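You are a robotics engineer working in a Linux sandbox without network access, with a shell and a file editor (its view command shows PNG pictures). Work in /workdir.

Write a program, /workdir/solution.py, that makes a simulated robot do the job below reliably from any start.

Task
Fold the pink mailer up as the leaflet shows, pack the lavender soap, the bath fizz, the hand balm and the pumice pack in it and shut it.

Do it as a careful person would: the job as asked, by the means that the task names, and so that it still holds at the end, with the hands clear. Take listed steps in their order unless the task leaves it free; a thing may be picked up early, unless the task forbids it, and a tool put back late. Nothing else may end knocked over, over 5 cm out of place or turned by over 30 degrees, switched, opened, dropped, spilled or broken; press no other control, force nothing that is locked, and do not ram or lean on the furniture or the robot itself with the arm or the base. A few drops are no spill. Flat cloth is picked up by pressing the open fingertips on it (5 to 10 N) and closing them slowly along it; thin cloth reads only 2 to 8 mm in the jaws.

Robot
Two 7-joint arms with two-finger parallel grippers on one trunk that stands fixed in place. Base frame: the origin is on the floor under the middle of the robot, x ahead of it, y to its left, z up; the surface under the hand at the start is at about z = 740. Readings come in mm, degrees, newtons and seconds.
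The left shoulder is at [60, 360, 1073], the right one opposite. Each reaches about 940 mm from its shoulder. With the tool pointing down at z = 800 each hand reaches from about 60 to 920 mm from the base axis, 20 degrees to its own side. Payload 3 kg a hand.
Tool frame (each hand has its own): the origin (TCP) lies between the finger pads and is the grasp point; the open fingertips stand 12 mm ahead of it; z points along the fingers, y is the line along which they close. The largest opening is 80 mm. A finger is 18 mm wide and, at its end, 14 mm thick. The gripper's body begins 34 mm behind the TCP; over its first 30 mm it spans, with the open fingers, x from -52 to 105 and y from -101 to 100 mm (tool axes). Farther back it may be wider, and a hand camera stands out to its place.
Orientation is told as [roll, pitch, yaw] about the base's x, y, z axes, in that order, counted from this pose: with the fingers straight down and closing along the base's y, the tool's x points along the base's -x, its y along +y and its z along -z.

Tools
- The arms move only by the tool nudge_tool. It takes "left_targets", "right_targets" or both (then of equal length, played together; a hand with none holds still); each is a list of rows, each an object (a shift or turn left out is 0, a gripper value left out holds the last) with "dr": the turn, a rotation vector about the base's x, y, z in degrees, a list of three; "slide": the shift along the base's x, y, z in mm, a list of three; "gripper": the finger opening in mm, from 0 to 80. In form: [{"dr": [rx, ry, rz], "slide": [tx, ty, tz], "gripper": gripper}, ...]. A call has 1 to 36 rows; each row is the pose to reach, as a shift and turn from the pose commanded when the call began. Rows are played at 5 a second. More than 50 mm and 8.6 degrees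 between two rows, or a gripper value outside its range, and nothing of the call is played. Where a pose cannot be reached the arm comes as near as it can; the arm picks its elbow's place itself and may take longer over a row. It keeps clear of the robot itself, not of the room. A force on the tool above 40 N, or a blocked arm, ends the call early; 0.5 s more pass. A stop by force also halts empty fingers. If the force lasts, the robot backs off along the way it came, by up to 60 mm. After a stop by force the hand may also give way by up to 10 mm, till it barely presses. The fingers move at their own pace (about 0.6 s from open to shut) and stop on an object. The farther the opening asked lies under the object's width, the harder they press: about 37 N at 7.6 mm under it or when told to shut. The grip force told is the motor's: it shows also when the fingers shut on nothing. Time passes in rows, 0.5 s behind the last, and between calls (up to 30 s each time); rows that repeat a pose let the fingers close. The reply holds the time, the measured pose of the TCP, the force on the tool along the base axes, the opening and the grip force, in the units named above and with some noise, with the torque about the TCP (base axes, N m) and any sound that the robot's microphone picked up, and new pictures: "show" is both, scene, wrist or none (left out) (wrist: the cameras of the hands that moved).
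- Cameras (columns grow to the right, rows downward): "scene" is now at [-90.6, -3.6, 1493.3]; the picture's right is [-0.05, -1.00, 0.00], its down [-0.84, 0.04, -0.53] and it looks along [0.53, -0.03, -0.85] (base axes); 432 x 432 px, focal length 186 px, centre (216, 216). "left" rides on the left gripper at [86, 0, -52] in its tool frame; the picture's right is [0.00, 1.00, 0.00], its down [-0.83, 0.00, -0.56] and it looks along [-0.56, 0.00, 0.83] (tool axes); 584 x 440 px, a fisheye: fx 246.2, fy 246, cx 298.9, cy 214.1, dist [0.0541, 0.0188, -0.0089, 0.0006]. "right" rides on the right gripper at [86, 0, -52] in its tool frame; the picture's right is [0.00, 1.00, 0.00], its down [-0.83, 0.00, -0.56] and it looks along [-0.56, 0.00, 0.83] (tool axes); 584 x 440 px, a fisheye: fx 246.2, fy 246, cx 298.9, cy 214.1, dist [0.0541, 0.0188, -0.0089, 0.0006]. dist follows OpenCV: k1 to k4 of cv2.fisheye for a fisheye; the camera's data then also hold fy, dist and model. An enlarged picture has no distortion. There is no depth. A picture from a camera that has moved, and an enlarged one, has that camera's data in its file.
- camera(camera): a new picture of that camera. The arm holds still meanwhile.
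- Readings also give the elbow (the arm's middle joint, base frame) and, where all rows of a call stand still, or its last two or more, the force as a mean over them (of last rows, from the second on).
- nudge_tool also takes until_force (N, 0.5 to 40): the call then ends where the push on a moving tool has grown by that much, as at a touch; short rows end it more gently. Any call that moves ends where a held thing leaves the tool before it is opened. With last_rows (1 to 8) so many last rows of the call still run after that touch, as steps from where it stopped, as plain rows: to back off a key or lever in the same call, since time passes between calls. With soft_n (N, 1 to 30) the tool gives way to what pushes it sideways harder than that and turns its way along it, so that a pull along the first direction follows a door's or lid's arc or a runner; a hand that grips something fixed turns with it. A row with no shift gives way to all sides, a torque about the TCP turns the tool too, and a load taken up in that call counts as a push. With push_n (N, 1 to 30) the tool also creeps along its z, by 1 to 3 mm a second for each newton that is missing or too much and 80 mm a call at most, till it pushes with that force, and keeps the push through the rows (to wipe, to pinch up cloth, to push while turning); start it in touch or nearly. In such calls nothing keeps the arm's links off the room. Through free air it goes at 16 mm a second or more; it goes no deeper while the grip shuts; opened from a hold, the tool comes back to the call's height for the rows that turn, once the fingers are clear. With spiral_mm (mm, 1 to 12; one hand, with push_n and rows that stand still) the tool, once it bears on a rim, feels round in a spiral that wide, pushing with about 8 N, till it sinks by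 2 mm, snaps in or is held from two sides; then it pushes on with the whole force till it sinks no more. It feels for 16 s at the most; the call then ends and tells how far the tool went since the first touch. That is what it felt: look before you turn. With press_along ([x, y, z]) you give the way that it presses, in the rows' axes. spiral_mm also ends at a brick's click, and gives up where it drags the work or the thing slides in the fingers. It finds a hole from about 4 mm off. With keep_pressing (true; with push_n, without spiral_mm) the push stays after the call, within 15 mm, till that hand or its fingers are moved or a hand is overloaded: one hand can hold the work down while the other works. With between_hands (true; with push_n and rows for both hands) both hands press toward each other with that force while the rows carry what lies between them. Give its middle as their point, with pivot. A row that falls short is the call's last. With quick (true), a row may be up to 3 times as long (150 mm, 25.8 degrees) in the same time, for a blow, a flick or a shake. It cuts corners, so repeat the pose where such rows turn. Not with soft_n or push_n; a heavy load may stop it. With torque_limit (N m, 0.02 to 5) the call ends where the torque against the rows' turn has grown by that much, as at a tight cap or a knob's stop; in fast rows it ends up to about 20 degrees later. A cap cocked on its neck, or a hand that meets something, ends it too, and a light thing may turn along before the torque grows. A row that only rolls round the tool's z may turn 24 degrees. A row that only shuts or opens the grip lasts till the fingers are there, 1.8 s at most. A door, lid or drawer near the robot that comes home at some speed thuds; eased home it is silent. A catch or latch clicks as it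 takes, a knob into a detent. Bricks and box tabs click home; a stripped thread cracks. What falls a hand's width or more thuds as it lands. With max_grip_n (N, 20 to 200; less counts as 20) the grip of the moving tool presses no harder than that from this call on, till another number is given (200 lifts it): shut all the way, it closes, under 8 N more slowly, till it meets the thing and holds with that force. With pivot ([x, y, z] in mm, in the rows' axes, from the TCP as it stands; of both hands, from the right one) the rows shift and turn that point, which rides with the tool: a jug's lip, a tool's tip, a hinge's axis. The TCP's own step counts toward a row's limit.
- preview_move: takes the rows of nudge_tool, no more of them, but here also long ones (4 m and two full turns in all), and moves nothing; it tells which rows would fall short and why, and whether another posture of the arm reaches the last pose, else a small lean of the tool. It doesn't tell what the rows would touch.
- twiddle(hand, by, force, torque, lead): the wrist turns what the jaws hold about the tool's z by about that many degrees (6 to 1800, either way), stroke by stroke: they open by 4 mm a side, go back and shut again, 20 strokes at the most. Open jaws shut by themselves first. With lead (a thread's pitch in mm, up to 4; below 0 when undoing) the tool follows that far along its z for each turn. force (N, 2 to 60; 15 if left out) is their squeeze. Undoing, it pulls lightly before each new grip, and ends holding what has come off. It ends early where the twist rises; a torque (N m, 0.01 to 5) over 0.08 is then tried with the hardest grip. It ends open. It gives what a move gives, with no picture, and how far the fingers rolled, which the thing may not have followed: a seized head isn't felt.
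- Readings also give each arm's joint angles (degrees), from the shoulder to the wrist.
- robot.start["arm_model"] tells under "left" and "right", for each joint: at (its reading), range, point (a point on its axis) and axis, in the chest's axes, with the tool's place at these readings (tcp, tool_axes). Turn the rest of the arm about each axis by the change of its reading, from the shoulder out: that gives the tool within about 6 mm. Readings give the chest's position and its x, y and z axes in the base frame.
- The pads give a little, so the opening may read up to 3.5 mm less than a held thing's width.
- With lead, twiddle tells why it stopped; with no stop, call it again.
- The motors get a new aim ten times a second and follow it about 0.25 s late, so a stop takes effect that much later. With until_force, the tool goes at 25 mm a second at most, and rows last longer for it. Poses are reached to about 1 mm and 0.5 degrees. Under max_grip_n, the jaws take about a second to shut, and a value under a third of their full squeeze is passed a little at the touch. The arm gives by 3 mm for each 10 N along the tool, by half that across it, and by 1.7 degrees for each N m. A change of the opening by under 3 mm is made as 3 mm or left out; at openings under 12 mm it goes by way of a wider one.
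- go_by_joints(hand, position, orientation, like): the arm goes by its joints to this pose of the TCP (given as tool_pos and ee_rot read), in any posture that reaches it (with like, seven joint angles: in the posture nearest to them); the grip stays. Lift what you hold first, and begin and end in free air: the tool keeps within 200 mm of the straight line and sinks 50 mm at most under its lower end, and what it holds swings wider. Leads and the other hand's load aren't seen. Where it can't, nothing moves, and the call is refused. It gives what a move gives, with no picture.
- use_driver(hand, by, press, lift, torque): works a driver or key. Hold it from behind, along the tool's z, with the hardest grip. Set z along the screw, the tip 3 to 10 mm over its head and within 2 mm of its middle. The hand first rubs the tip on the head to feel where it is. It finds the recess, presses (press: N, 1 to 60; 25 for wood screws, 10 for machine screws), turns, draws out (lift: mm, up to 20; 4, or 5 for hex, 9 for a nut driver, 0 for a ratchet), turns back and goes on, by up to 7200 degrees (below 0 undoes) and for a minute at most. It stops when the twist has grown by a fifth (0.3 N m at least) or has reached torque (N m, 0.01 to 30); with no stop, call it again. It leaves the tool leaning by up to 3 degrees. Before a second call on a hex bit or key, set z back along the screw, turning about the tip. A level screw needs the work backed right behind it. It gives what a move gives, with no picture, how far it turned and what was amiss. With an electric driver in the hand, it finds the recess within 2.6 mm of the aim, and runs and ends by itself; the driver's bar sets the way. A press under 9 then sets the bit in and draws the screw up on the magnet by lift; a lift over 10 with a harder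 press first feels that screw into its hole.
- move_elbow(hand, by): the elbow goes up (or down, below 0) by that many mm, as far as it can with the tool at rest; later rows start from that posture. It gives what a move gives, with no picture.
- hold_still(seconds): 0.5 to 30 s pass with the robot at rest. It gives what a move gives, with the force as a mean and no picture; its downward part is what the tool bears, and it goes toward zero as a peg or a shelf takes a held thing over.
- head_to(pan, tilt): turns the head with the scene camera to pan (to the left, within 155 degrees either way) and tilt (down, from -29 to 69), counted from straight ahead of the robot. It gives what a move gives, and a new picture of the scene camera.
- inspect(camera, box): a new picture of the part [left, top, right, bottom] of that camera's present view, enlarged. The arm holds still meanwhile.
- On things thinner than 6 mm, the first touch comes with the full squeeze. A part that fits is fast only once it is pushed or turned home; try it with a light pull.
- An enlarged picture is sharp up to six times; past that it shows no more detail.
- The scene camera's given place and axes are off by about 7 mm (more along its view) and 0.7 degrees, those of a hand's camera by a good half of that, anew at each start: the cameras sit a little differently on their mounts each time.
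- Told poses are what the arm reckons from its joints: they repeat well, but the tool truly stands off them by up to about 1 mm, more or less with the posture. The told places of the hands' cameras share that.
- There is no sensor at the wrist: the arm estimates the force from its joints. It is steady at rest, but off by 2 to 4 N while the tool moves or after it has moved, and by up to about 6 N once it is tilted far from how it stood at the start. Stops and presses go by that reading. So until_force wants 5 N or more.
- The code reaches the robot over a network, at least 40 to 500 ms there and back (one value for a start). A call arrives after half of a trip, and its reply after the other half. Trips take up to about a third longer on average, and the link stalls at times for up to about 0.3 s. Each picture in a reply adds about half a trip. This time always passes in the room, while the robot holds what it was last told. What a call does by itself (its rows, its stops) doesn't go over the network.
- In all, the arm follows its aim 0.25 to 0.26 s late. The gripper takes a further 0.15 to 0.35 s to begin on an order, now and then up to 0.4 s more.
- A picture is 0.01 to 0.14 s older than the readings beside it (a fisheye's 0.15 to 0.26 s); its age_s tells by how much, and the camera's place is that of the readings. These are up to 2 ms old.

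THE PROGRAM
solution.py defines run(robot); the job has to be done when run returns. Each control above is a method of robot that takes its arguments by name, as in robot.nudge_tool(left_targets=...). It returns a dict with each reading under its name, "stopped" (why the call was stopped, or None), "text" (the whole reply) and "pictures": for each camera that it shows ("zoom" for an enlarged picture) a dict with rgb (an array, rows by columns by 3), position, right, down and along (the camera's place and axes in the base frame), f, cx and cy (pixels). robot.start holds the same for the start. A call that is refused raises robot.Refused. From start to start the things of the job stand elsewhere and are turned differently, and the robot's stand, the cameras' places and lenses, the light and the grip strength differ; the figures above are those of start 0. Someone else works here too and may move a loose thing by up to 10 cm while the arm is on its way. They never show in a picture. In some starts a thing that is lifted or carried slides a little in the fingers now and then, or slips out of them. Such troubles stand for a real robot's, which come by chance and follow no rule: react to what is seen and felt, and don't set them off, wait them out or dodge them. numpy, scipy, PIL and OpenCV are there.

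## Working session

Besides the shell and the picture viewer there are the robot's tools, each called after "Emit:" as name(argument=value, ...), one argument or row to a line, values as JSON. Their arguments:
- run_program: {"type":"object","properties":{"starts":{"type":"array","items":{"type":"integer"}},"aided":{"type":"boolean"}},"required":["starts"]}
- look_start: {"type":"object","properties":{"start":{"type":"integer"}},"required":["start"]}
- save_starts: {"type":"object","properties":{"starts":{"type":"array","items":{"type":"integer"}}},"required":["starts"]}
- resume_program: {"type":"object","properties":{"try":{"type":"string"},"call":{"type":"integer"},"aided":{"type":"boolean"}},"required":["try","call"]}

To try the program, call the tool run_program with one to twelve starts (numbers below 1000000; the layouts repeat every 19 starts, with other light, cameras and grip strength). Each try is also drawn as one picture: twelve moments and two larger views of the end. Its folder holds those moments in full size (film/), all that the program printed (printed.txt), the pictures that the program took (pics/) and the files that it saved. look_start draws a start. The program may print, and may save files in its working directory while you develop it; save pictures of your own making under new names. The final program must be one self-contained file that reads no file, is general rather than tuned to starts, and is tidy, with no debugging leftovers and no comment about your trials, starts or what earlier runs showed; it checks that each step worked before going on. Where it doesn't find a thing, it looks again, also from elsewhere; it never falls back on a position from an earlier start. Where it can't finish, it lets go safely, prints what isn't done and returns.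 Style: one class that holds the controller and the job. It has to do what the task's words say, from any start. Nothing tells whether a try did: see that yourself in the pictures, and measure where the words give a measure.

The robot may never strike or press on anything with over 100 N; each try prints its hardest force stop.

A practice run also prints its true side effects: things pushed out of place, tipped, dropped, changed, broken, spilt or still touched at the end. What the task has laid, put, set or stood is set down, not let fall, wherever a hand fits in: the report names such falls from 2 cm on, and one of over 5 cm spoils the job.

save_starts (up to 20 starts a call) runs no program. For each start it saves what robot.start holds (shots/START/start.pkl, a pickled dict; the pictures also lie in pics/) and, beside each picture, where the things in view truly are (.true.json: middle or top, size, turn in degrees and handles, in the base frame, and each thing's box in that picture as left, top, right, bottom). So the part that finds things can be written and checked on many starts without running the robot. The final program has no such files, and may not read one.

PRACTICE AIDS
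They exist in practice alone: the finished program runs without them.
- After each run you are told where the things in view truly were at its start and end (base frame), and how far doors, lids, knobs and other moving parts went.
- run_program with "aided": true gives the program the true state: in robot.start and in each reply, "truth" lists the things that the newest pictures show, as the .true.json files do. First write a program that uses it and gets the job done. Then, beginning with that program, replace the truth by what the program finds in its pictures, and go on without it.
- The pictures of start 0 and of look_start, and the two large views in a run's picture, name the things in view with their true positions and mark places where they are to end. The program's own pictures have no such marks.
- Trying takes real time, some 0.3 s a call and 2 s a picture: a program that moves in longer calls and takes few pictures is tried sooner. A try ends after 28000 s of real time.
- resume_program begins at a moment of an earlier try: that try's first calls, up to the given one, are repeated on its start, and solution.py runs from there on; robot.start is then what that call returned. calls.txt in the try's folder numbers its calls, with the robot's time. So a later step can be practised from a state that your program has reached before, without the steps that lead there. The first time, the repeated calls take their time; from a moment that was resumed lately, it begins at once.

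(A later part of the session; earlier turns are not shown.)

```bash
cd /workdir; cat dev/p2.py; cat dev/vt.py
```

```text
    # Seeing

    def view(self, camera, picture):
        """A picture with its colours taken against the table's, and a map of how pink each pixel is."""
        view = dict(picture, camera=camera, error=self.mounts[camera],
                    axes=np.array([picture[k] for k in ('right', 'down', 'along')]))
        view['colour'] = chroma(cv2.GaussianBlur(picture['rgb'], (0, 0), .6))
        if camera not in self.beige:
            table = sample(view['colour'], project(view, plane(np.arange(430, 650, 4), np.arange(-520, 520, 4))), 9)
            table = table[table[..., 2] < 9]
            table = table[table[:, 1] < np.percentile(table[:, 1], 20) + .06]
            self.beige[camera] = np.median(table, 0)
        view['colour'] -= self.beige[camera]
        red, blue = view['colour'][..., 0], view['colour'][..., 1]
        view['pink'] = np.clip(red / .17, 0, 1) * np.clip((blue + .12) / .08, 0, 1) * np.clip((.5 - blue) / .1, 0, 1)
        return view

    def edges(self, view, frames, which=slice(None)):
        """The card's edges that this view should show as a step from pink to something else."""
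        eye, M = eye_of(view), frames[EDGE_PANEL[which]]
        points = np.einsum('nij,nj->ni', M[:, :3, :3], EDGE_POINT[which]) + M[:, :3, 3]
        way, face = np.einsum('nij,nj->ni', M[:, :3, :3], EDGE_WAY[which]), M[:, :3, 2]
        out, sight = np.cross(way, face), unit(eye - points)
        facing, edge_on = (face * sight).sum(1), (out * sight).sum(1)
        points = points + HALF * np.sign(facing)[:, None] * face
        across = unit(np.cross(way, sight)) * np.sign(facing)[:, None]
        hidden, beyond = first_hit(frames, eye, np.r_[points, points + 5 * across]).reshape(2, -1)
        cut_face = EDGE_CUT[which] & (edge_on > .3) & (beyond > -3)
        points += HALF * (~EDGE_CUT[which])[:, None] * out
        pixels = project(view, points)
        slope = np.stack([project(view, points + axis) - pixels for axis in np.eye(3)], -1)
        along = unit(np.einsum('nij,nj->ni', slope, way))
        normal = along[:, ::-1] * [1, -1]
        size = (np.einsum('nij,nj->ni', slope, across) * normal).sum(1)
        normal *= np.sign(size)[:, None]
        pixels += view['error'][6] * normal
        centre = (view['cx'], view['cy'])
        framed = (pixels > 4).all(1) & (pixels < np.array(view['pink'].shape[::-1]) - 5).all(1)
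        framed &= (np.linalg.norm(pixels - centre, axis=1) < 285) | (view['camera'] == 'scene')
        keep = framed & (hidden > -2) & (np.abs(facing) > .2) & (cut_face | np.isinf(beyond))
        return dict(idx=np.arange(len(EDGE_PANEL))[which][keep],panel=EDGE_PANEL[which][keep], points=points[keep], pixels=pixels[keep], along=along[keep],
                    normal=normal[keep], size=np.abs(size[keep]), rate=np.einsum('ni,nij->nj', normal, slope)[keep])

    def steps(self, view, edges, reach):
        """How sharply the pink ends at each whole pixel within reach across each edge."""
        offsets = (np.arange(-reach - 2, reach + 3)[:, None, None] * edges['normal'][:, None, None]
                   + np.array([-2, 0, 2])[:, None] * edges['along'][:, None, None])
        if not len(offsets):
            return np.zeros((0, 2 * reach + 1))
        pink = sample(view['pink'], edges['pixels'][:, None, None] + offsets, np.nan).mean(2)
        return np.nan_to_num(np.clip(pink[:, 1:-3] - pink[:, 3:-1] + .3 * (pink[:, :-4] - pink[:, 4:]), 0, None))

    def place_rates(self, edges):
        """Pixels that each edge moves across itself for a unit of the mailer's x, y and yaw."""
        arm = edges['points'][:, :2] - self.place[:2]
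        rate = edges['rate']
        return np.c_[rate[:, :2], np.radians(rate[:, 1] * arm[:, 0] - rate[:, 0] * arm[:, 1])]

    def hunt(self, view, turns):
        """Finds the mailer anywhere on the table by its pink outline in the scene camera."""
        xs, ys, eye = np.arange(60, 1000, 4.), np.arange(-640, 640, 4.), eye_of(view)
        pink = np.nan_to_num(sample(view['pink'], project(view, plane(xs, ys)), np.nan), nan=.4) - .4
        best = -np.inf
        for yaw in self.place[2] + np.asarray(turns):
            shadow = np.zeros((241, 241), np.uint8)
            for M, (_, outline, _) in zip(unfold((*self.place[:2], yaw), self.folds), PANELS.values()):
                corners = moved(M, outline) - eye
                corners = eye[:2] + corners[:, :2] * (TABLE - eye[2]) / corners[:, 2:] - self.place[:2]
                cv2.fillConvexPoly(shadow, np.round(corners[:, ::-1] / 4 + 120).astype(np.int32), 1)
            score = cv2.filter2D(pink, -1, shadow.astype(np.float32), borderType=cv2.BORDER_CONSTANT)
            if score.max() > best:
                row, column = np.unravel_index(score.argmax(), score.shape)
                best, found = score.max(), np.array([xs[row], ys[column], yaw])
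        self.place = found

    def slide(self, views, doubt, reach):
        """Shifts and turns the mailer's place, within reach, to where its surer edges fit best."""
        frames, unsure = unfold(self.place, self.folds), [k for name in doubt if doubt[name] > 8 for k in carried_by(name)]
        span = np.linspace(-1, 1, 15)
        grid = np.stack(np.meshgrid(span, span, span / 3), -1).reshape(-1, 3) * reach
        score = -.01 * np.linalg.norm(grid * [1, 1, 3], axis=1)
        for view in views:
            edges = self.edges(view, frames, ~np.isin(EDGE_PANEL, unsure))
            pixels = int(3 * reach) + 4
            steps = maximum_filter1d(np.minimum(self.steps(view, edges, pixels), .8), int(reach / 8) * 2 + 3)
            steps = cv2.blur(steps, (3, 1)) if len(steps) else steps
            index = np.round(self.place_rates(edges) @ grid.T + pixels).astype(int)
            score += np.take_along_axis(steps, np.clip(index, 0, 2 * pixels), 1).sum(0)
        self.place = self.place + grid[score.argmax()]

    def swing(self, views, name, doubt):
        """Turns one hinge, within the doubt, to where the edges that it carries fit best."""
        which = np.isin(EDGE_PANEL, carried_by(name))
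        angles, scores = self.folds.get(name, 0) + np.linspace(-doubt, doubt, int(doubt / 2) * 2 + 1), []
        for angle in angles:
            frames = unfold(self.place, {**self.folds, name: angle})
            scores.append(sum((np.minimum(self.steps(view, self.edges(view, frames, which), 2).max(1), .8) - .15).sum()
                              for view in views))
        self.folds[name] = angles[np.argmax(scores)]

    def refine(self, views, doubt, learn, reaches):
        """Least squares on the place, the doubtful hinges and, with learn, the cameras' mounts."""
        names, count = list(doubt), 3 + len(doubt)
        prior = np.zeros((count + 21, count + 21))
        prior[:count, :count] = np.diag(1 / np.r_[30, 30, 10, list(doubt.values())] ** 2)
        prior[count:, count:] = self.trust if learn else np.eye(21) * 1e8
        change = np.zeros(count + 21)
        for reach in reaches:
            frames, normal, pull, hits = unfold(self.place, self.folds), prior.copy(), -prior @ change, []
            self.dbg=[]
            for view in views:
                edges = self.edges(view, frames)
                steps, offsets = self.steps(view, edges, reach + 1), np.arange(-reach, reach + 1)
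                peak = (steps[:, 1:-1] * np.exp(-.5 * (offsets / reach) ** 2)).argmax(1)
                before, top, after = (steps[np.arange(len(peak)), peak + k] for k in range(3))
                gap = offsets[peak] + np.clip((after - before) / np.maximum(4 * top - 2 * (before + after), 1e-3), -.5, .5)
                rates = np.zeros((len(gap), count + 21))
                rates[:, :3] = self.place_rates(edges)
                for k, name in enumerate(names):
                    a, b = moved(frames[NAMES.index(name)], PANELS[name][1][:2])
                    speed = np.radians(np.cross(unit(b - a), edges['points'] - a))
                    rates[:, 3 + k] = (speed * edges['rate']).sum(1) * np.isin(edges['panel'], carried_by(name))
                first, ray = count + 7 * list(self.mounts).index(view['camera']), edges['points'] - eye_of(view)
                rates[:, first:first + 3] = -edges['rate'] @ view['axes'].T
                rates[:, first + 3:first + 6] = np.cross(ray, edges['rate']) @ view['axes'].T / 1000
                rates[:, first + 6] = 1
                spread = np.hypot(.6, .7 * edges['size'])
                weight = (top > .35) / (1 + (gap / (spread * max(reach / 3, 1))) ** 2) ** 2 / spread ** 2
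                mount = rates[:, first:first + 7] * WOBBLE[view['camera']]
                weighted = np.c_[rates, gap] * weight[:, None]
                weighted -= (mount * weight[:, None]) @ np.linalg.solve(np.eye(7) + mount.T @ (mount * weight[:, None]), mount.T @ weighted)
                normal += rates.T @ weighted[:, :-1]
                pull += rates.T @ weighted[:, -1]
                self.dbg.append((view['camera'],edges,gap,top,weight))
                hits.append(np.c_[edges['panel'], (top > .35) & (np.abs(gap) < 1.7 * spread)])
            step = np.linalg.solve(normal, pull)
            change += step
            self.place = self.place + step[:3]
            self.folds.update({name: self.folds.get(name, 0) + step[3 + k] for k, name in enumerate(names)})
            for error, delta in zip(self.mounts.values(), step[count:].reshape(3, 7)):
                error += delta
        if learn:
            spread = np.linalg.inv(normal)[count:, count:]
            self.trust = np.linalg.inv(spread)
        self.hits = np.concatenate(hits)

    def fit(self, views, doubt, reach, learn=False):
        self.slide(views, doubt, reach)
        for name in doubt:
            if doubt[name] > 4:
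                self.swing(views, name, doubt[name])
        self.refine(views, doubt, learn, (12, 12, 8, 5, 3, 3, 3) if learn else (5, 4, 3, 3))

    def seen(self, *names):
        """The share of these panels' expected edges (of all, with no name) that the last look found."""
        hits = self.hits[np.isin(self.hits[:, 0], [NAMES.index(name) for name in names or NAMES]), 1]
        return hits.sum() / (len(hits) + 4)
import pickle,glob,sys,time
src=open('/workdir/dev/p0.py').read()+'''
class V:
    def __init__(self):
        self.mounts={c:np.zeros(7) for c in ('scene','left','right')}; self.beige={}; self.folds={}; self.place=np.array([500.,0,0])
        self.trust=np.diag(1/np.ravel(list(MOUNT_DOUBT.values()))**2)
'''+open('/workdir/dev/p2.py').read()
exec(src)
np.set_printoptions(precision=1,suppress=True,linewidth=200)
TN={'front wall':'front','back wall':'back','lid':'lid','tuck flap':'tuck'}
for a,b in (('left','-'),('right','+')):
    TN.update({a+' outer wall':'outer'+b,a+' wall top':'top'+b,a+' inner wall':'inner'+b,a+' front ear':'front ear'+b,a+' back ear':'back ear'+b,a+' lid wing':'wing'+b})
def truth(d):
    t={k.replace('pink mailer ',''):v for k,v in d['truth'].items()}; m=t['pink mailer']; folds={TN[k]:v['now'] for k,v in t.items() if k in TN}
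    A=[(0,0)]; Q=[m['centre'][:2]]; F=unfold((0,0,0),folds)
    for k,n in TN.items():
        if k in t and n in('front','back','outer+','outer-','top+','top-','inner+','inner-','lid','tuck') and all(p in folds or p=='base' for p in anc(n)):
            A.append(moved(F[NAMES.index(n)],PANELS[n][1][:2].mean(0))[:2]); Q.append(t[k]['pivot'][:2])
    A,Q=np.array(A,float),np.array(Q); a0,b0=A.mean(0),Q.mean(0); H=(A-a0).T@(Q-b0)
    a=np.degrees(np.arctan2(H[0,1]-H[1,0],H[0,0]+H[1,1])) if np.abs(A).max()>90 else m['yaw']
    a=m['yaw']+np.clip(wrap(a-m['yaw']),-.5,.5)
    return np.array([*(b0-turn((0,0,1),a)[:2,:2]@a0),a]),folds
def anc(n): return [] if PANELS[n][0] is None else [PANELS[n][0]]+anc(PANELS[n][0])
def draw(v,views,scale=1.5):
    ims=[]
    for w in views:
        im=cv2.resize(w['rgb'],None,fx=scale,fy=scale,interpolation=cv2.INTER_CUBIC); e=v.edges(w,unfold(v.place,v.folds)); st=v.steps(w,e,1).max(1)
        for p,s in zip(e['pixels'],st): cv2.circle(im,tuple(((p+.5)*scale*16-8).astype(int)),20,(0,255,0) if s>.35 else (255,0,0),-1,cv2.LINE_AA,4)
        ims.append(cv2.copyMakeBorder(im,0,int(440*scale)-im.shape[0],0,0,0))
    return np.hstack(ims)[...,::-1]
def load(f): return pickle.load(open(f,'rb'))
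```

```bash
cd /workdir; cat dev/lib0.py
```

```text
import numpy as np, cv2, json, pickle
from scipy.spatial.transform import Rotation as Rot
R0=np.diag([-1.,1.,-1.])
def rot(axis,deg):
    a=np.array({'x':(1,0,0),'y':(0,1,0),'z':(0,0,1)}[axis] if isinstance(axis,str) else axis,float)
    return Rot.from_rotvec(a/np.linalg.norm(a)*np.radians(deg)).as_matrix()
def rpy(r,p,y): return Rot.from_euler('xyz',[r,p,y],degrees=True).as_matrix()@R0
def T(p=(0,0,0),R=None):
    M=np.eye(4); M[:3,3]=p
    if R is not None: M[:3,:3]=R
    return M
def rv(R): return Rot.from_matrix(R).as_rotvec(degrees=True)
def split(R,h):
    d=R[:,2]; ax=np.cross([0,0,-1.],d); n=np.linalg.norm(ax)
    lean=ax/n*np.arctan2(n,-d[2]) if n>1e-9 else np.zeros(3)
    Q=Rot.from_rotvec(-lean).as_matrix()@R@R0
    mid=-85 if h=='left' else 85
    return lean,(np.degrees(np.arctan2(Q[1,0],Q[0,0]))-mid+180)%360-180+mid
def blend(A,B,t,h):
    (la,ya),(lb,yb)=split(A[:3,:3],h),split(B[:3,:3],h)
    return T(A[:3,3]+(B[:3,3]-A[:3,3])*t,Rot.from_rotvec(la+(lb-la)*t).as_matrix()@rot('z',ya+(yb-ya)*t)@R0)
def turn(A,B,h):
    R=[blend(A,B,t,h)[:3,:3] for t in np.linspace(0,1,9)]
    return 8*max(np.linalg.norm(rv(b@a.T)) for a,b in zip(R,R[1:]))
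KNOWN=('time','left_','right_','chest','head pan','left joints allow','right joints allow','stops so far')
class Base:
    strict=True
    def __init__(s,robot):
        s.robot=robot; s.last=robot.start; s.clicks=0
        s.cmd={h:s.pose(h) for h in ('left','right')}
    def pose(s,h): return T(s.last[h+'_tool_pos'],rpy(*s.last[h+'_ee_rot']))
    def force(s,h): return np.array(s.last[h+'_wrist_force'])
    def play(s,paths,grip=None,mm=45,deg=8,**kw):
        """paths: {hand:[poses]} equal lengths."""
        grip=dict(grip or {}); grips={h:[] for h in paths}
        rows={h:[] for h in paths}; prev={h:s.cmd[h] for h in paths}
        for k in range(len(next(iter(paths.values())))):
            n=1
            for h in paths:
                if isinstance(paths[h][k],tuple): paths[h][k],grip[h]=paths[h][k]
                A,B=prev[h],paths[h][k]
                n=max(n,int(np.ceil(np.linalg.norm(A[:3,3]-B[:3,3])/mm-1e-6)),int(np.ceil(turn(A,B,h)/deg-1e-6)))
            for h in paths:
                rows[h]+=[blend(prev[h],paths[h][k],(i+1)/n,h) for i in range(n)]; prev[h]=paths[h][k]; grips[h]+=[grip.get(h)]*n
        N=len(next(iter(rows.values())))
        for a in range(0,N,36):
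            args={}
            for h in rows:
                C=s.cmd[h]
                args[h+'_targets']=[dict(slide=(P[:3,3]-C[:3,3]).round(3).tolist(),dr=rv(P[:3,:3]@C[:3,:3].T).round(3).tolist(),**({} if g is None else {'gripper':float(g)})) for P,g in zip(rows[h][a:a+36],grips[h][a:a+36])]
            s.last=s.robot.nudge_tool(**args,**kw)
            s.clicks+=s.last['text'].count('click')
            note=[l for l in s.last['text'].split('\n') if not l.startswith(KNOWN)]
            if [l for l in note if 'as was asked' not in l]: print('  note:',' | '.join(l for l in note if 'as was asked' not in l)[:300])
            if s.last['stopped'] or any('commanded pose' in l or 'out of reach' in l for l in note):
                for h in s.cmd: s.cmd[h]=s.pose(h)
                if 'until_force' not in kw and s.strict and 'left the tool' not in s.last['text']: s.rep(); print(s.last['left_joint angles'],s.last['right_joint angles']); raise RuntimeError('short')
                return False
            for h in rows: s.cmd[h]=rows[h][a:a+36][-1]
        return True
    def go(s,h,P,grip=None,**kw):
        return s.play({h:P if isinstance(P,list) else [P]},{h:grip} if grip is not None else None,**kw)
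    def rep(s,tag=''):
        for h in s.cmd:
            print(tag,h,s.last[h+'_tool_pos'],s.last[h+'_ee_rot'],'err',(s.pose(h)[:3,3]-s.cmd[h][:3,3]).round(1),'F',s.last[h+'_wrist_force'],'w',s.last[h+'_width'])
    def truth(s,r=None):
        return {t['name'].replace('pink mailer ',''):t for t in (r or s.last).get('truth',[])}
    def angles(s,r=None):
        t=s.truth(r)
        return {''.join(w[0] for w in n.split()) if ' ' in n else n:v['now'] for n,v in t.items() if 'now' in v}
def project(pic,P):
    P=np.asarray(P,float)-pic['position']
    x,y,z=P@np.array(pic['right']),P@np.array(pic['down']),P@np.array(pic['along'])
    if pic.get('model')=='fisheye':
        r=np.hypot(x,y)+1e-9; th=np.arctan2(r,z); k=pic['dist']
        d=th*(1+k[0]*th**2+k[1]*th**4+k[2]*th**6+k[3]*th**8)
        return np.stack([pic['cx']+pic['f']*d*x/r,pic['cy']+pic['fy']*d*y/r],-1)
    z=np.where(z>1,z,1e-3)
    return np.stack([pic['cx']+pic['f']*x/z,pic['cy']+pic['f']*y/z],-1)
def unit(v): v=np.array(v,float); return v/np.linalg.norm(v)
def hand(tip,d=(0,0,-1),cam=(0,-1,0),off=(0,0,12)):
    z=unit(d); x=unit(np.array(cam,float)-z*(z@np.array(cam,float))); R=np.column_stack([x,np.cross(z,x),z])
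    return T(np.array(tip,float)-R@np.array(off,float),R)
def sd(a): return np.sin(np.radians(a))
def cd(a): return np.cos(np.radians(a))
class Dev(Base):
    def frame(s,r=None):
        t=s.truth(r); m=t['pink mailer']; A=[(0,0)]; Q=[m['centre'][:2]]
        for n,p in {'back wall':(0,51.6),'front wall':(0,-51.6),'left outer wall':(-98.3,0),'right outer wall':(98.3,0)}.items():
            if n in t: A.append(p); Q.append(t[n]['pivot'][:2])
        for n,p,par in (('left wall top',(-156.3,0),'left outer wall'),('right wall top',(156.3,0),'right outer wall'),('left inner wall',(-163,0),'left wall top'),('right inner wall',(163,0),'right wall top'),('lid',(0,109.4),0),('tuck flap',(0,209.1),0),('left lid wing',(-86.9,157.8),0),('right lid wing',(86.9,157.8),0),('left back ear',(-94.9,81.3),0),('right back ear',(94.9,81.3),0),('left front ear',(-94.9,-81.3),0),('right front ear',(94.9,-81.3),0)):
            if n in t and t[n]['pivot'][2]<743: A.append(p); Q.append(t[n]['pivot'][:2])
        A,Q=np.array(A,float),np.array(Q); a0,b0=A.mean(0),Q.mean(0); H=(A-a0).T@(Q-b0)
        a=np.degrees(np.arctan2(H[0,1]-H[1,0],H[0,0]+H[1,1])) if np.abs(A).max()>90 else m['yaw']
        R=rot('z',a); s.B=T([*(b0-R[:2,:2]@a0),740],R); return s.B
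    def see(s,tag='',cam='scene',zoom=0,at=(0,0,30)):
        r=s.robot.camera(camera=cam); t=s.truth(r); m=t.get('pink mailer',{})
        s.A=s.angles(r); s.seen=r
        print(tag,'t=%.0f'%s.last['time'],m.get('centre'),m.get('yaw'),m.get('tilt'),' '.join('%s=%.0f'%kv for kv in sorted(s.A.items()) if abs(kv[1])>.5))
        if zoom:
            c=(s.B@[*at,1])[:3]; pic=r['pictures'][cam]; uv=project(pic,c); k=np.linalg.norm(project(pic,c+zoom*np.array(pic['right']))-uv)
            s.robot.inspect(camera=cam,box=[int(uv[0]-k),int(uv[1]-k),int(uv[0]+k),int(uv[1]+k)])
    def loc(s,h): return np.linalg.inv(s.B)@s.pose(h)
    def st(s,tag,h):
        L=s.loc(h); print(tag,h,'tip',(L@[0,0,12,1])[:3].round(1),'F',(s.B[:3,:3].T@s.force(h)).round(1),'w',s.last[h+'_width'],' '.join('%s=%.0f'%kv for kv in sorted(s.angles().items()) if abs(kv[1])>.5))
    def tip(s,h,off=(0,0,12)): return (s.loc(h)@[*off,1])[:3]
    def lc(s,h): return np.linalg.inv(s.B)@s.cmd[h]
    def sh(s,h,d,grip=None,**kw): return s.mv(h,T(d)@s.lc(h),grip,**kw)
    def press(s,h,n=4,down=20):
        s.sh(h,(0,0,-down),until_force=6,mm=1.5); z=s.tip(h)[2]
        if n: s.sh(h,(0,0,-n))
        return z
    def mv(s,h,P,grip=None,**kw):
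        return s.go(h,[s.B@p for p in P] if isinstance(P,list) else s.B@P,grip,**kw)
    def free(s,up=25):
        s.play({h:[T((0,0,up))@s.cmd[h]] for h in s.cmd})
        for h in s.cmd: s.cmd[h]=s.pose(h)
```

```bash
cd /workdir; cat dev/job.py; cat dev/r.py; cat dev/tail.py
```

```text
ITEMS={'lavender soap':(70,44),'bath fizz':(62,40),'hand balm':(72,30),'pumice pack':(60,36)}
MX,MY=np.diag([-1.,1,1,1]),np.diag([1.,-1,1,1])
OTHER={'left':'right','right':'left'}
def wrap(a): return (a+180)%360-180
def down(x,y,z,yaw=0): return T((x,y,740+z+12),rot('z',yaw)@R0)
def yface(x,y,z,t): return hand((x,y,z),(0,sd(t),-cd(t)),cam=(-1,0,0),off=(0,14,12))
def xface(x,y,z,t,way=1,off=(-7.5,0,11.5)): return hand((x,y,z),(0,way*sd(t),-cd(t)),cam=(0,-way,0),off=off)
import itertools
class Job(Dev):
    m=1; saved=[]
    def W(s,P): return (s.W(P[0]),P[1]) if isinstance(P,tuple) else s.B@(P if s.m>0 else MX@P@MY)
    def mv(s,h,P,grip=None,**kw): return s.go(h,[s.W(p) for p in P] if isinstance(P,list) else s.W(P),grip,**kw)
    def both(s,paths,grip=None,**kw): return s.play({h:[s.W(p) for p in v] for h,v in paths.items()},grip,**kw)
    def unW(s,P):
        L=np.linalg.inv(s.B)@P; return L if s.m>0 else MX@L@MY
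    def lc(s,h): return s.unW(s.cmd[h])
    def loc(s,h): return s.unW(s.pose(h))
    def log(s,tag,h=None,off=(0,0,12)):
        A=s.angles(); m=s.truth().get('pink mailer',{})
        t='' if h is None else ' %s tip %s F %s w%.0f'%(h[0],s.tip(h,off).round().astype(int),((s.B[:3,:3].T@s.force(h))*[s.m,1,1]).round().astype(int),s.last[h+'_width'])
        c=(np.linalg.inv(s.B)@[*m['centre'],1])[:3].round().astype(int) if m else ''
        print(tag+t,'box',c,'%.0f'%wrap(m['yaw']-s.yaw()) if m else '',' '.join(('%s=%.1f' if kv[0][1:] in ('iw','wt') else '%s=%.0f')%kv for kv in sorted(A.items()) if abs(kv[1])>1.5))
    def yaw(s): return np.degrees(np.arctan2(s.B[1,0],s.B[0,0]))
    def frame(s,r=None):
        t=s.truth(r); m=t['pink mailer']; c=np.array(m['centre'][:2]); yaws=[]
        for n,a in (('front wall',0),('back wall',0),('lid',0),('left outer wall',90),('right outer wall',90),('left wall top',90),('right wall top',90)):
            if n in t: ax=t[n]['axis']; yaws.append((np.degrees(np.arctan2(ax[1],ax[0]))+a-m['yaw']+90)%180-90)
        yaw=m['yaw']+(np.clip(np.mean(yaws),-.5,.5) if yaws else 0); R=rot('z',yaw); cs=[c]
        for n,p in {'back wall':(0,51.6),'front wall':(0,-51.6),'left outer wall':(-98.3,0),'right outer wall':(98.3,0)}.items():
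            if n in t: cs.append(t[n]['pivot'][:2]-R[:2,:2]@p)
        s.B=T([*np.mean(cs,0),740],R); return s.B
    def find(s,tag='',**kw):
        s.check(tag,**kw); s.frame(s.seen)
    def zoom(s,c,half):
        pic=s.scene; uv=project(pic,c); k=np.linalg.norm(project(pic,c+half*np.array(pic['right']))-uv)
        return s.robot.inspect(camera='scene',box=[int(max(uv[0]-k,0)),int(max(uv[1]-k,0)),int(min(uv[0]+k,432)),int(min(uv[1]+k,432))])
    def check(s,tag,half=230,at=(0,30,40),cams=('left','right')):
        rs=[s.zoom((s.B@[*at,1])[:3],half)]+[s.robot.camera(camera=c) for c in cams]
        t={}
        for r in rs: t.update({x['name']:x for x in r.get('truth',[])})
        s.seen={'truth':list(t.values())}; s.A=s.angles(s.seen); m=t.get('pink mailer',{})
        s.saved.append(dict(tag=tag,time=s.last['time'],B=s.B,m=s.m,truth=t,pics={c:r['pictures'][k] for r,c in zip(rs,('scene',)+cams) for k in r['pictures']},
                            hands={h:(s.pose(h),s.last[h+'_width']) for h in OTHER}))
        pickle.dump(s.saved[-1],open('c%02d_%s.pkl'%(len(s.saved),tag.replace(' ','_')),'wb'))
        print('#',tag,'t=%.0f'%s.last['time'],m.get('centre'),m.get('yaw'),m.get('tilt'),' '.join('%s=%.0f'%kv for kv in sorted(s.A.items()) if abs(kv[1])>1.5))
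    def survey(s):
        pic=s.scene; xs,ys=np.arange(150,1050,4.),np.arange(-600,600,4.)
        uv=project(pic,np.stack([*np.meshgrid(xs,ys,indexing='ij'),np.full((len(xs),len(ys)),740.)],-1)).astype(np.float32)
        c=np.log(cv2.remap(pic['rgb'],uv[...,0],uv[...,1],cv2.INTER_LINEAR)+4.); c=np.stack([c[...,0]-c[...,1],c[...,2]-c[...,1],c[...,1]],-1)
        mid=c[70:125,25:-25].reshape(-1,3); ref=np.median(mid,0); ref=np.median(mid[mid[:,1]<ref[1]+.03],0); c-=ref
        table=(np.hypot(c[...,0],c[...,1])<.09)&(c[...,2]>-.45); white=(c[...,0]<.06)&(c[...,1]>.07)&(c[...,1]<.35)&(c[...,2]>-.25)
        s.edge=xs[np.argmax(np.convolve(table[:,50:-50].mean(1)>.3,np.ones(8),'valid')==8)]
        best=0
        for a in range(-30,31,2):
            M=cv2.getRotationMatrix2D((150,160),a,1); w,t,ok=(cv2.blur(cv2.warpAffine(k.astype(np.float32),M,k.shape[::-1]),b) for k,b in ((white,(101,5)),(table,(101,5)),(np.outer((xs>s.edge+330)&(xs<s.edge+680),abs(ys)<250),(1,1))))
            score=w[5:]*(t[:-5]+.5-w[:-5])*ok[5:]; r,q=np.unravel_index(score.argmax(),score.shape)
            if score[r,q]>best:
                best=score[r,q]; e=cv2.invertAffineTransform(M)@[[q-54,q+54],[r+2.5,r+2.5],[1,1]]; s.foot=np.c_[150+4*e[1],-600+4*e[0]]
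        print('edge',s.edge,'foot',s.foot.round().tolist(),round(best,2))
    def room(s,P):
        a,b=s.foot; u=unit(b-a); d=np.asarray(P)[...,:2]-a; along=d@u
        ahead=d@[-u[1],u[0]]; side=np.maximum(-along,along-np.linalg.norm(b-a))
        return np.where((ahead>0)&(side>0),np.hypot(ahead,side),np.maximum(ahead,side))
    def grasp(s,h,x,y,yaw,size):
        side=1 if h=='left' else -1; options=[]
        for k in range(4):
            a=wrap(yaw+90*k+side*50)-side*50; pts=np.array([(-115,0),(55,0),(28,103),(28,-103),(-28,103),(-28,-103)])@rot('z',a)[:2,:2].T+(x,y)
            if -170<a*side<72: options.append((min(s.room(pts).min(),15)-abs(a+side*20)/40-14*(k%2),a,size[1-k%2]))
        return max(options)[1:]
    def rest(s,h): return down(430,330 if h=='left' else -330,280)
    def home(s,hands=OTHER):
        s.play({h:[s.rest(h)] for h in hands})
        for h in hands:
            q=s.last[h+'_joint angles']
            if abs(q[2])>30:
                t=s.last['time']; s.last=s.robot.go_by_joints(hand=h,position=s.rest(h)[:3,3].tolist(),orientation=[0,0,0],like=[5,-25,0,148,0,57,5]); s.cmd[h]=s.rest(h)
                print('tidied',h,q,s.last[h+'_joint angles'],'%.1f s'%(s.last['time']-t),(s.pose(h)-s.rest(h))[:3,3].round(1))
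    def park(s,t):
        for h,side,names in (('left',1,list(ITEMS)[:2]),('right',-1,list(ITEMS)[2:])):
            for n in names:
                x,y,_=t[n]['centre']; yaw,w=s.grasp(h,x,y,t[n]['yaw'],ITEMS[n])
                if abs(y)>400: continue
                spots=[(px,side*470) for px in max(s.edge+75,420)+np.array([0,95,190,285])]
                px,py=next(p for p in spots if all(np.hypot(*(np.array(t[k]['centre'][:2])-p))>92 for k in names if k!=n))
                s.go(h,[down(min(x,600),y,130,yaw),down(x,y,90,yaw)],grip=min(w+18,80))
                if n in ('bath fizz','hand balm'): s.check('item',cams=(h,))
                s.go(h,[down(x,y,30,yaw),down(x,y,6,yaw)])
                s.go(h,s.cmd[h],grip=0,max_grip_n=20); w=s.last[h+'_width']; a=0 if w<50 else -side*90
                s.go(h,[down(x,y,36,yaw),down(min(x,px+50),(y+py)/2,36,(yaw+a)/2),down(px,py,36,a),down(px,py,15,a),down(px,py,6.5,a)])
                s.go(h,s.cmd[h],grip=min(w+18,80),max_grip_n=200); s.go(h,down(px,py,90,a)); t[n]['centre']=[px,py,749]; print('parked',n,w,round(yaw))
    def route(s):
        start=np.array([*s.B[:2,3],s.yaw()]); best=None
        rim=np.array([(sx*x,y) for sx in (1,-1) for x,y in ((224,9),(221,47),(143,92),(137,188),(84,245),(66,263),(20,263),(143,-92),(118,-106),(50,-109),(160,150))],float)
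        for m in (1,-1):
            spin=wrap(90-90*m-start[2])
            if abs(spin)>125: continue
            for gx,dx,dy,f in itertools.product(max(s.edge+135,455)+np.array([0,-20,-40,-55]),(0,-30,-60,-90,30),(0,-60,60),(.5,.2,.8,0)):
                goal=np.array([gx,-70*m,start[2]+spin]); mid=(start+goal)/2+[dx,dy,(f-.5)*spin]
                path=np.r_[np.linspace(start,mid,7)[1:],np.linspace(mid,goal,7)[1:]]; c,n=cd(path[:,2:]),sd(path[:,2:])
                P=np.stack([path[:,:1]+c*rim[:,0]-n*rim[:,1],path[:,1:2]+n*rim[:,0]+c*rim[:,1]],-1)
                clear=np.minimum(s.room(P).min(1),P[...,0].min(1)-160); support=(path[:,0]-45*n[:,0]-s.edge).min()
                score=np.minimum(clear,30).min()+np.minimum(clear,30).mean()+min(support,80)*.5-abs(spin)*.15-(abs(dx)+abs(dy)+abs(f-.5)*100+max(s.edge+135,455)-gx)*.03
                if best is None or score>best[0]: best=score,m,path,clear.min(),support
        print('route m',best[1],best[2][[5,-1]].round().tolist(),'clear %.0f support %.0f'%best[3:])
        return best[1],np.r_[[start],best[2]]
    def drag(s,path):
        Bs=[T((x,y,740),rot('z',a)) for x,y,a in path]
        side=np.sign(sd(np.mean(path[[0,-1],2]))); sides={'left':side,'right':-side}
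        def P(h,B,z,gap=1.5):
            N=np.array([[.502*sides[h],.865],[.839*sides[h],-.544]])
            c=np.linalg.solve(N,np.array([151.2,30.3])+gap+np.abs(N@B[:2,:2].T)@[9,14])
            return down(*(B@[*c,0,1])[:2],z)
        s.play({h:[P(h,Bs[0],130,8)] for h in sides},{'left':0,'right':0}); s.check('notch')
        s.play({h:[P(h,Bs[0],10,8)] for h in sides})
        s.play({h:[P(h,Bs[0],1,8),P(h,Bs[0],1,8),P(h,Bs[0],1)] for h in sides},mm=3)
        s.play({h:[P(h,B,1) for B in Bs[1:]] for h in sides},mm=14); s.rep()
        s.play({h:[P(h,Bs[-1],1,5),P(h,Bs[-1],30,8),P(h,Bs[-1],170,8)] for h in sides}); s.B=Bs[-1]; s.find('dragged')
    def front(s,F,K):
        X=-28; off=(0,14,12)
        hold=lambda y,z: xface(-10,y,z,26,-1,(0,0,12))
        s.both({K:[hold(190,170)],F:[xface(X,-130,170,10)]},{F:0,K:80}); s.check('calib')
        s.both({K:[hold(70,90),hold(70,14)],F:[yface(X,-140,90,3),yface(X,-118,14,0)]})
        s.press(K,7); B0=s.B; shift=lambda y: setattr(s,'B',B0@T((0,y,0)))
        def P(a,out=0):
            r=np.interp(a,[0,25,58],[156,153,143])+out; z=.3+r*sd(a)
            return yface(X,51.6-r*cd(a),z,min(1.8*(z-.3),20+.45*z,52))
        s.mv(F,[yface(X,-114,1.5,0),yface(X,-113,.3,0),P(0),P(0)],mm=4); s.log('0',F,off)
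        s.mv(F,[P(a) for a in np.arange(0,5.1,.5)]+[P(a) for a in np.arange(6,28.1,1.5)]+[P(a) for a in range(31,59,3)],mm=8); s.log('58',F,off)
        s.mv(F,[P(a,(58-a)*.4) for a in range(53,22,-5)]+[yface(X,-150,70,30)]); shift(5); s.log('off',F,off)
        s.mv(F,[xface(X,-150,70,20),xface(X,-130,27,35),xface(X,-82,27,35)]); s.log('under',F)
        Q=lambda a: xface(X,51.6-134*cd(a),134*sd(a),min(55,25+a*.9))
        s.mv(F,[Q(a) for a in range(15,56,5)]); s.log('55',F)
        s.mv(F,[Q(a) for a in range(50,19,-5)]); s.log('20',F)
        s.mv(K,[hold(70,14),hold(70,50),hold(3,60)],mm=10); shift(8); s.log('unheld',F)
        def Q(a,r=47): return xface(X,-51.6-r*cd(a)-1.4*sd(a),1.4+r*sd(a)-1.4*cd(a),38)
        s.both({K:[hold(4,20),hold(5,-1)],F:[Q(50,44),Q(45,44)]},mm=4); s.log('reheld',K); s.find('reheld')
        s.mv(F,[Q(a) for a in range(45,141,10)]+[Q(139)],mm=12); s.log('139',F)
        s.sh(F,(0,0,-25),until_force=14,mm=2); s.log('pressed',F)
        s.sh(F,(0,0,-8),mm=3); s.log('pressed',F)
        s.mv(K,[hold(14,20),hold(60,100),hold(200,130)]); s.B=s.B@T((0,2,0)); s.log('free',F)
    def back(s,F,K):
        X=-15; Q=lambda y,z,t: xface(X,y,z,t,-1)
        def A(a,r=47): return Q(51.6+r*cd(a)+1.4*sd(a),1.4+r*sd(a)-1.4*cd(a),np.interp(a,[75,140],[47,36]))
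        s.mv(K,[Q(300,130,30),Q(295,42,38),Q(240,42,40)],grip=0); s.log('under',K)
        s.mv(K,[Q(222,88,50),Q(190,134,56),Q(160,162,60),Q(124,178,62)],mm=15); s.log('up',K)
        s.mv(K,[Q(92,105,60),A(72)],mm=15); s.log('72',K)
        s.mv(K,[A(a) for a in range(80,121,8)]); s.log('120',K)
        s.mv(K,[A(a) for a in (126,132,139)]); s.log('139',K)
        s.sh(K,(0,0,-25),until_force=14,mm=2); s.log('pressed',K)
        s.sh(K,(0,0,-12),mm=3); s.last=s.robot.hold_still(seconds=5); s.log('pressed',K)
        s.mv(K,[A(a) for a in range(140,69,-10)]+[Q(130,70,47),Q(200,120,30)]); s.log('released',F)
        Q=lambda a,r=47: xface(-28,-51.6-r*cd(a)-1.4*sd(a),1.4+r*sd(a)-1.4*cd(a),38)
        s.mv(F,[Q(a) for a in range(140,69,-10)]+[xface(-28,-110,100,20),xface(0,-210,170,10)]); s.log('released',F)
    def wall(s,z,x=-70): return hand((x,-51.6,z),cam=(-1,0,0))
    def take(s,H):
        s.mv(H,[s.wall(230,-190),T((0,-10,0))@s.wall(190,-150)],grip=36); s.find('walls')
        y=-45/np.tan(np.radians(s.A.get('fw',85)))
        s.mv(H,[T((0,y-10,0))@s.wall(120),T((0,y,0))@s.wall(80),T((0,y,0))@s.wall(28)])
        s.mv(H,s.lc(H),grip=0,max_grip_n=200); s.log('took',H); s.B=s.B@T((0,y,0))
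    def carry(s,H,goal):
        s.mv(H,s.wall(48)); s.B=goal; s.mv(H,[s.wall(48),s.wall(35),s.wall(27)]); s.log('carried',H)
    def one(s,x,y,z,t=0): return hand((x,y,z),(0,sd(t),-cd(t)),off=(0,47,12))
    def low(s,x,y,z=26,gap=0): return hand((x,y-gap/2,z),(-cd(30),0,-sd(30)),cam=(0,0,1)),gap
    def sweep(s,way,z,t,angles):
        out=[]
        for e,r in angles:
            n=np.array([-sd(e),cd(e)]); c=np.array([94.9+r*cd(e),r*sd(e)])-n*1.4-np.clip(n*4,-1,1)*[7,9]
            out.append(s.one(c[0],way*(51.6-c[1]),z,t))
        return out
    GO=[(e,36) for e in range(0,106,15)]+[(120,30),(135,26),(150,28),(160,35),(166,43)]
    BACK=[(e,38) for e in range(155,70,-20)]
    def front_ear(s,S):
        s.mv(S,[s.one(131,-80,150),s.one(131,-80,22)],grip=80)
        s.mv(S,s.sweep(-1,22,0,s.GO),mm=12); s.log('fe',S,(0,47,12))
        s.mv(S,s.sweep(-1,22,0,s.BACK)+[s.one(135,-25,22),s.one(150,-25,100)],mm=25); s.log('fe rest',S,(0,47,12))
    def back_ear(s,S):
        low=s.low
        s.mv(S,[low(200,62,70,80),low(190,62,26,80),low(130,62,26,80)]); s.log('low',S)
        s.mv(S,[low(128,42,26,80),low(120,25,26,60),low(106,19,26,44),low(92,18,26,40)],mm=12); s.log('be',S)
        s.mv(S,[low(135,18,26,40),low(190,18,70,40),s.one(150,10,120,10)]); s.log('be rest',S)
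    
    def back_ear2(s,S,dwell=3):
        z,t=26,20; off=(0,47,12)
        s.mv(S,[s.one(146,18,90,t),s.one(146,22,z,t)],grip=80)
        s.mv(S,s.sweep(1,z,t,[(55,34),(75,33),(90,32),(105,31),(120,31),(135,32),(150,34)]),mm=12); s.log('be2',S,off)
        s.last=s.robot.hold_still(seconds=dwell); s.log('dwelt')
        s.mv(S,s.sweep(1,z,t,[(e,33) for e in (130,110,90,72)])+[s.one(135,18,z,t),s.one(150,10,100,t)],mm=25); s.log('be2 rest',S,off)
    def corner(s,bw,lid,out=0,press=0):
        return T((0,0,-press))@s.about((0,51.6,1.4),'x',bw)@s.about((0,109.4,1.4),'x',lid)@hand((-72-out*cd(37),195+out*sd(37),1.4),(cd(37),-sd(37),0),cam=(-sd(37),-cd(37),0))
    def take_lid(s,H,bw,lid):
        s.mv(H,[s.wall(170,-150),s.corner(bw,lid,70),s.corner(bw,lid,15),s.corner(bw,lid)],grip=56)
        s.mv(H,s.lc(H),grip=0); s.log('lid taken',H)
        s.mv(H,[s.corner(90,5),s.corner(90,5),s.corner(90,5,0,3),s.corner(90,-4,0,3)],mm=15); s.log('lid set',H)
    def about(s,p,axis,deg): return T(p)@T(R=rot(axis,deg))@T(-np.array(p,float))
    def hold(s,z=27,fw=90,x=-70): return s.about((0,-51.6,1.4),'x',90-fw)@s.wall(z,x)
    def side(s,x,z,t=0,gap=0,c=14,y=-10): return hand((x,y,z),(-sd(t),0,-cd(t)),off=(0,gap/2+c,12)),gap
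    def under(s,H,S,edge,a=15):
        P=s.lc(H); up=lambda a: T((0,0,a*.4))@s.about((-edge,0,0),'y',-a)@P
        s.both({H:[up(a),up(a)],S:[s.side(250,120,45),s.side(240,54,45)]}); s.log('tilt',S,(0,14,12))
        s.mv(S,[s.side(196,54,45)]); s.log('under',S,(0,14,12))
        s.both({H:[up(a) for a in (10,5,0)],S:[s.side(196,57,45),s.side(190,62,45),s.side(178,66,42)]},mm=15); s.log('down',S,(0,14,12))
    def roll(s,S,H=None):
        s.mv(S,[s.side(149,88,25,0),s.side(116,97,8,0),s.side(100,96,0,26),s.side(82,92,0,50)],mm=14); s.log('roll',S,(0,39,12))
        s.mv(S,[s.side(55,76,0,50),s.side(55,46,0,50,0)],mm=14); s.log('roll',S,(0,25,12))
        if H: s.mv(H,[s.corner(90,4),s.corner(90,4,0,2)]); s.log('leant')
        s.mv(S,[s.side(62,31,0,40,0),s.side(74,22,0,27,0)],mm=7); s.log('roll',S)
    def latch(s,S):
        P=lambda x,z,g=0: (hand((x,-10,z)),g)
        s.clicks=0
        s.mv(S,[P(93,15,26),P(93,15.5,10),P(94,16.5),P(95,17.5),P(95,17.5)],mm=3,max_grip_n=200); s.log('pinch',S)
        for k in range(4):
            s.mv(S,[P(95,10),P(95,10)],mm=2.5); s.log('load',S)
            s.mv(S,[P(95,10,16)]*3)
            s.mv(S,[P(95,9,16),P(95,9,16)],mm=2.5); s.log('seat',S)
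            if s.clicks and s.tip(S)[2]<15.6: break
            s.mv(S,[P(95,17,16),P(95,17),P(95,17.5),P(95,18),P(95,18)],mm=4); s.log('again',S)
        s.mv(S,[P(95,17,30),P(95,25,30),P(95,75,30),(hand((100,-25,110)),30)]); s.check('latched')
    def pack(s):
        s.m=1
        for n,h,X,z in (('lavender soap','left',-34,16),('bath fizz','left',34,16),('hand balm','right',-34,29),('pumice pack','right',34,29)):
            side=1 if h=='left' else -1
            for attempt in range(3):
                t=s.truth(s.robot.camera(camera='scene' if attempt==0 else h))
                x,y,_=t[n]['centre']; yaw,w=s.grasp(h,x,y,t[n]['yaw'],ITEMS[n])
                x,y=x-12*cd(yaw),y-12*sd(yaw)
                s.go(h,[down(x,y,110,yaw),down(x,y,30,yaw),down(x,y,7,yaw)],grip=w+18)
                s.go(h,s.cmd[h],grip=0,max_grip_n=20); w=s.last[h+'_width']
                P=lambda x,y,z: s.B@hand((x,y,z))
                if s.go(h,[down(x,y,34,yaw),P(-side*250,-25,34),P(-side*150,-22,36),P(-side*140,-20,78),P(X,-14,78),P(X,-5,z+14)]): break
                s.go(h,T((0,0,50))@s.cmd[h],grip=60); s.home([h]); s.check('slipped')
            s.go(h,[P(X,-4,z)],mm=5,until_force=8)
            s.go(h,s.cmd[h],grip=w+7,max_grip_n=200); s.log('packed %s %.0f'%(n,w),h)
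            s.go(h,[P(X,-6,z+15),P(X,-20,85),P(-side*200,-25,100)])
            if X>0: s.home([h])
    def wing(s,S,grip=0):
        P=lambda x,c,z=108: hand((x,51.6-c,z),(-cd(20),0,-sd(20)),cam=(0,0,-1))
        s.mv(S,[P(200,-56,150),P(150,-56),P(115,-56)],grip=44); s.log('behind',S)
        s.mv(S,[P(115,-8),P(104,2),P(88,3),P(58,3)],mm=14); s.log('wing',S)
        Q=s.about((86.9,51.6,0),'z',4)@P(58,0)
        s.mv(S,[(P(58,3),24),(Q,grip),Q,Q]); s.log('wing',S)
    def unwing(s,S):
        P=lambda x,c,z=108: hand((x,51.6-c,z),(-cd(20),0,-sd(20)),cam=(0,0,-1))
        s.mv(S,[(P(58,3),44),P(60,5),P(80,5),P(104,5),P(150,5,130),P(190,5,190)]); s.log('unwing',S)
    def tuck(s,S):
        def P(e,r=42): 
            n=np.array([-cd(e),-sd(e)]); c=np.array([51.6-r*sd(e),159.1+r*cd(e)])-1.4*n
            return hand((-10,c[0]+9*np.clip(cd(e)*5,-1,1),c[1]))
        s.mv(S,[hand((-150,40,250)),hand((-10,85,245)),hand((-10,75,200))],grip=0)
        s.mv(S,[P(e) for e in range(0,106,15)]+[P(112)],mm=15); s.log('tuck',S)
        s.mv(S,[P(e) for e in (95,75,55)]+[hand((-10,25,240))]); s.log('tuck rest',S)
    def shut(s,F,K):
        X=-30
        def V(lid,tuck,tilt,gap,r=30,lift=0):
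            a=lid+tuck; c=np.array([51.6-99.7*sd(lid)-r*sd(a)+1.4*cd(a),59.2+99.7*cd(lid)+r*cd(a)+1.4*sd(a)+lift])
            if a<90+tilt: c+=[0,14*cd(a)/sd(a)]
            return hand((X,*c),(0,sd(tilt),-cd(tilt)),cam=(-1,0,0),off=(0,-gap/2,12)),gap
        stop=lambda y,z=48,x=10,t=38: hand((x,y,z),(0,-sd(t),-cd(t)),cam=(0,1,0),off=(-9,0,12))
        def top(lid,tilt,r=76,g=58,dz=0): return hand((X,51.6-r*sd(lid)+1.4*cd(lid),59.2+r*cd(lid)+1.4*sd(lid)+dz),(0,sd(tilt),-cd(tilt)),cam=(-1,0,0),off=(0,g/2,12)),g
        s.both({F:[V(-3,54,0,60,20,50),V(-3,54,0,60,20,10)],K:[stop(70,200,260,10),stop(75,110,230)]},{K:80}); s.log('ready',F)
        s.mv(F,[V(-3,54,0,60,20),V(5,66,0,60,24),V(13,76,0,60,28)],mm=8); s.log('lid 13',F)
        s.mv(F,[V(22,85,0,56),V(30,92,0,50)],mm=8); s.log('lid 30',F)
        s.mv(F,[V(38,96,8,42)],mm=8); s.log('lid 38',F)
        s.mv(K,[stop(75,52,150),stop(70,50),stop(58),stop(51)],mm=25); s.log('stop',K)
        s.mv(F,[V(45,104,10,40),V(51,115,12,38,32)],mm=5); s.log('tuck 115',F); s.log('',K)
        s.mv(F,[V(58,115,19,38,32),V(62,113,23,38,32)],mm=5); s.log('in',F)
        s.mv(F,[V(68,107,29,40,29)],mm=5); s.log('in',F); s.check('in',150,cams=())
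        s.mv(K,[stop(70,50),stop(85,70,200)],mm=25)
        s.mv(F,[top(68,28),top(68,28),top(74,20),top(81,10),top(87,0)],mm=6,until_force=25); s.log('down',F)
        s.mv(F,top(90,0,dz=-8)[0],until_force=20,mm=2); s.log('home',F); s.last=s.robot.hold_still(seconds=3); s.log('home',F)
        s.sh(F,(0,0,60),mm=10); s.log('off',F); s.play({h:[s.rest(h)] for h in OTHER}); s.check('end',130); s.last=s.robot.hold_still(seconds=10); s.check('end',130)

def run(robot):
    b=Job(robot); L,R='left','right'
    b.scene=robot.camera(camera='scene')['pictures']['scene']; b.B=T((471,0,740),rot('z',-90)); b.foot=np.array([(720,-150),(720,250.)])
    b.home(); b.find('tray',half=170,cams=())
    b.pack(); b.find('packed',half=170,cams=()); lid=b.A.get('lid',-3); print({n:b.truth(b.seen).get(n,{}).get('centre') for n in ITEMS})
    b.mv(L,[b.wall(200,-150),b.corner(89,lid,70),b.corner(89,lid,15),b.corner(89,lid)],grip=56); b.mv(L,b.lc(L),grip=0); b.mv(L,b.corner(90,0)); b.log('lid',L)
    b.wing(R)
    b.mv(L,b.lc(L),grip=56); b.mv(L,[b.corner(90,0,70),b.wall(200,-190)]); b.log('left off',R)
    b.m=-1; b.wing(L,8); b.last=robot.hold_still(seconds=2); b.unwing(L); b.m=1
    b.tuck(L); b.unwing(R); b.home(); b.find('flaps',half=170,at=(0,30,100)); print({n:b.truth(b.seen).get(n,{}).get('centre') for n in ITEMS})
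    b.shut(L,R)
_run=run
def run(robot):
    try: _run(robot)
    except RuntimeError as e: print('ABORT',e)
```

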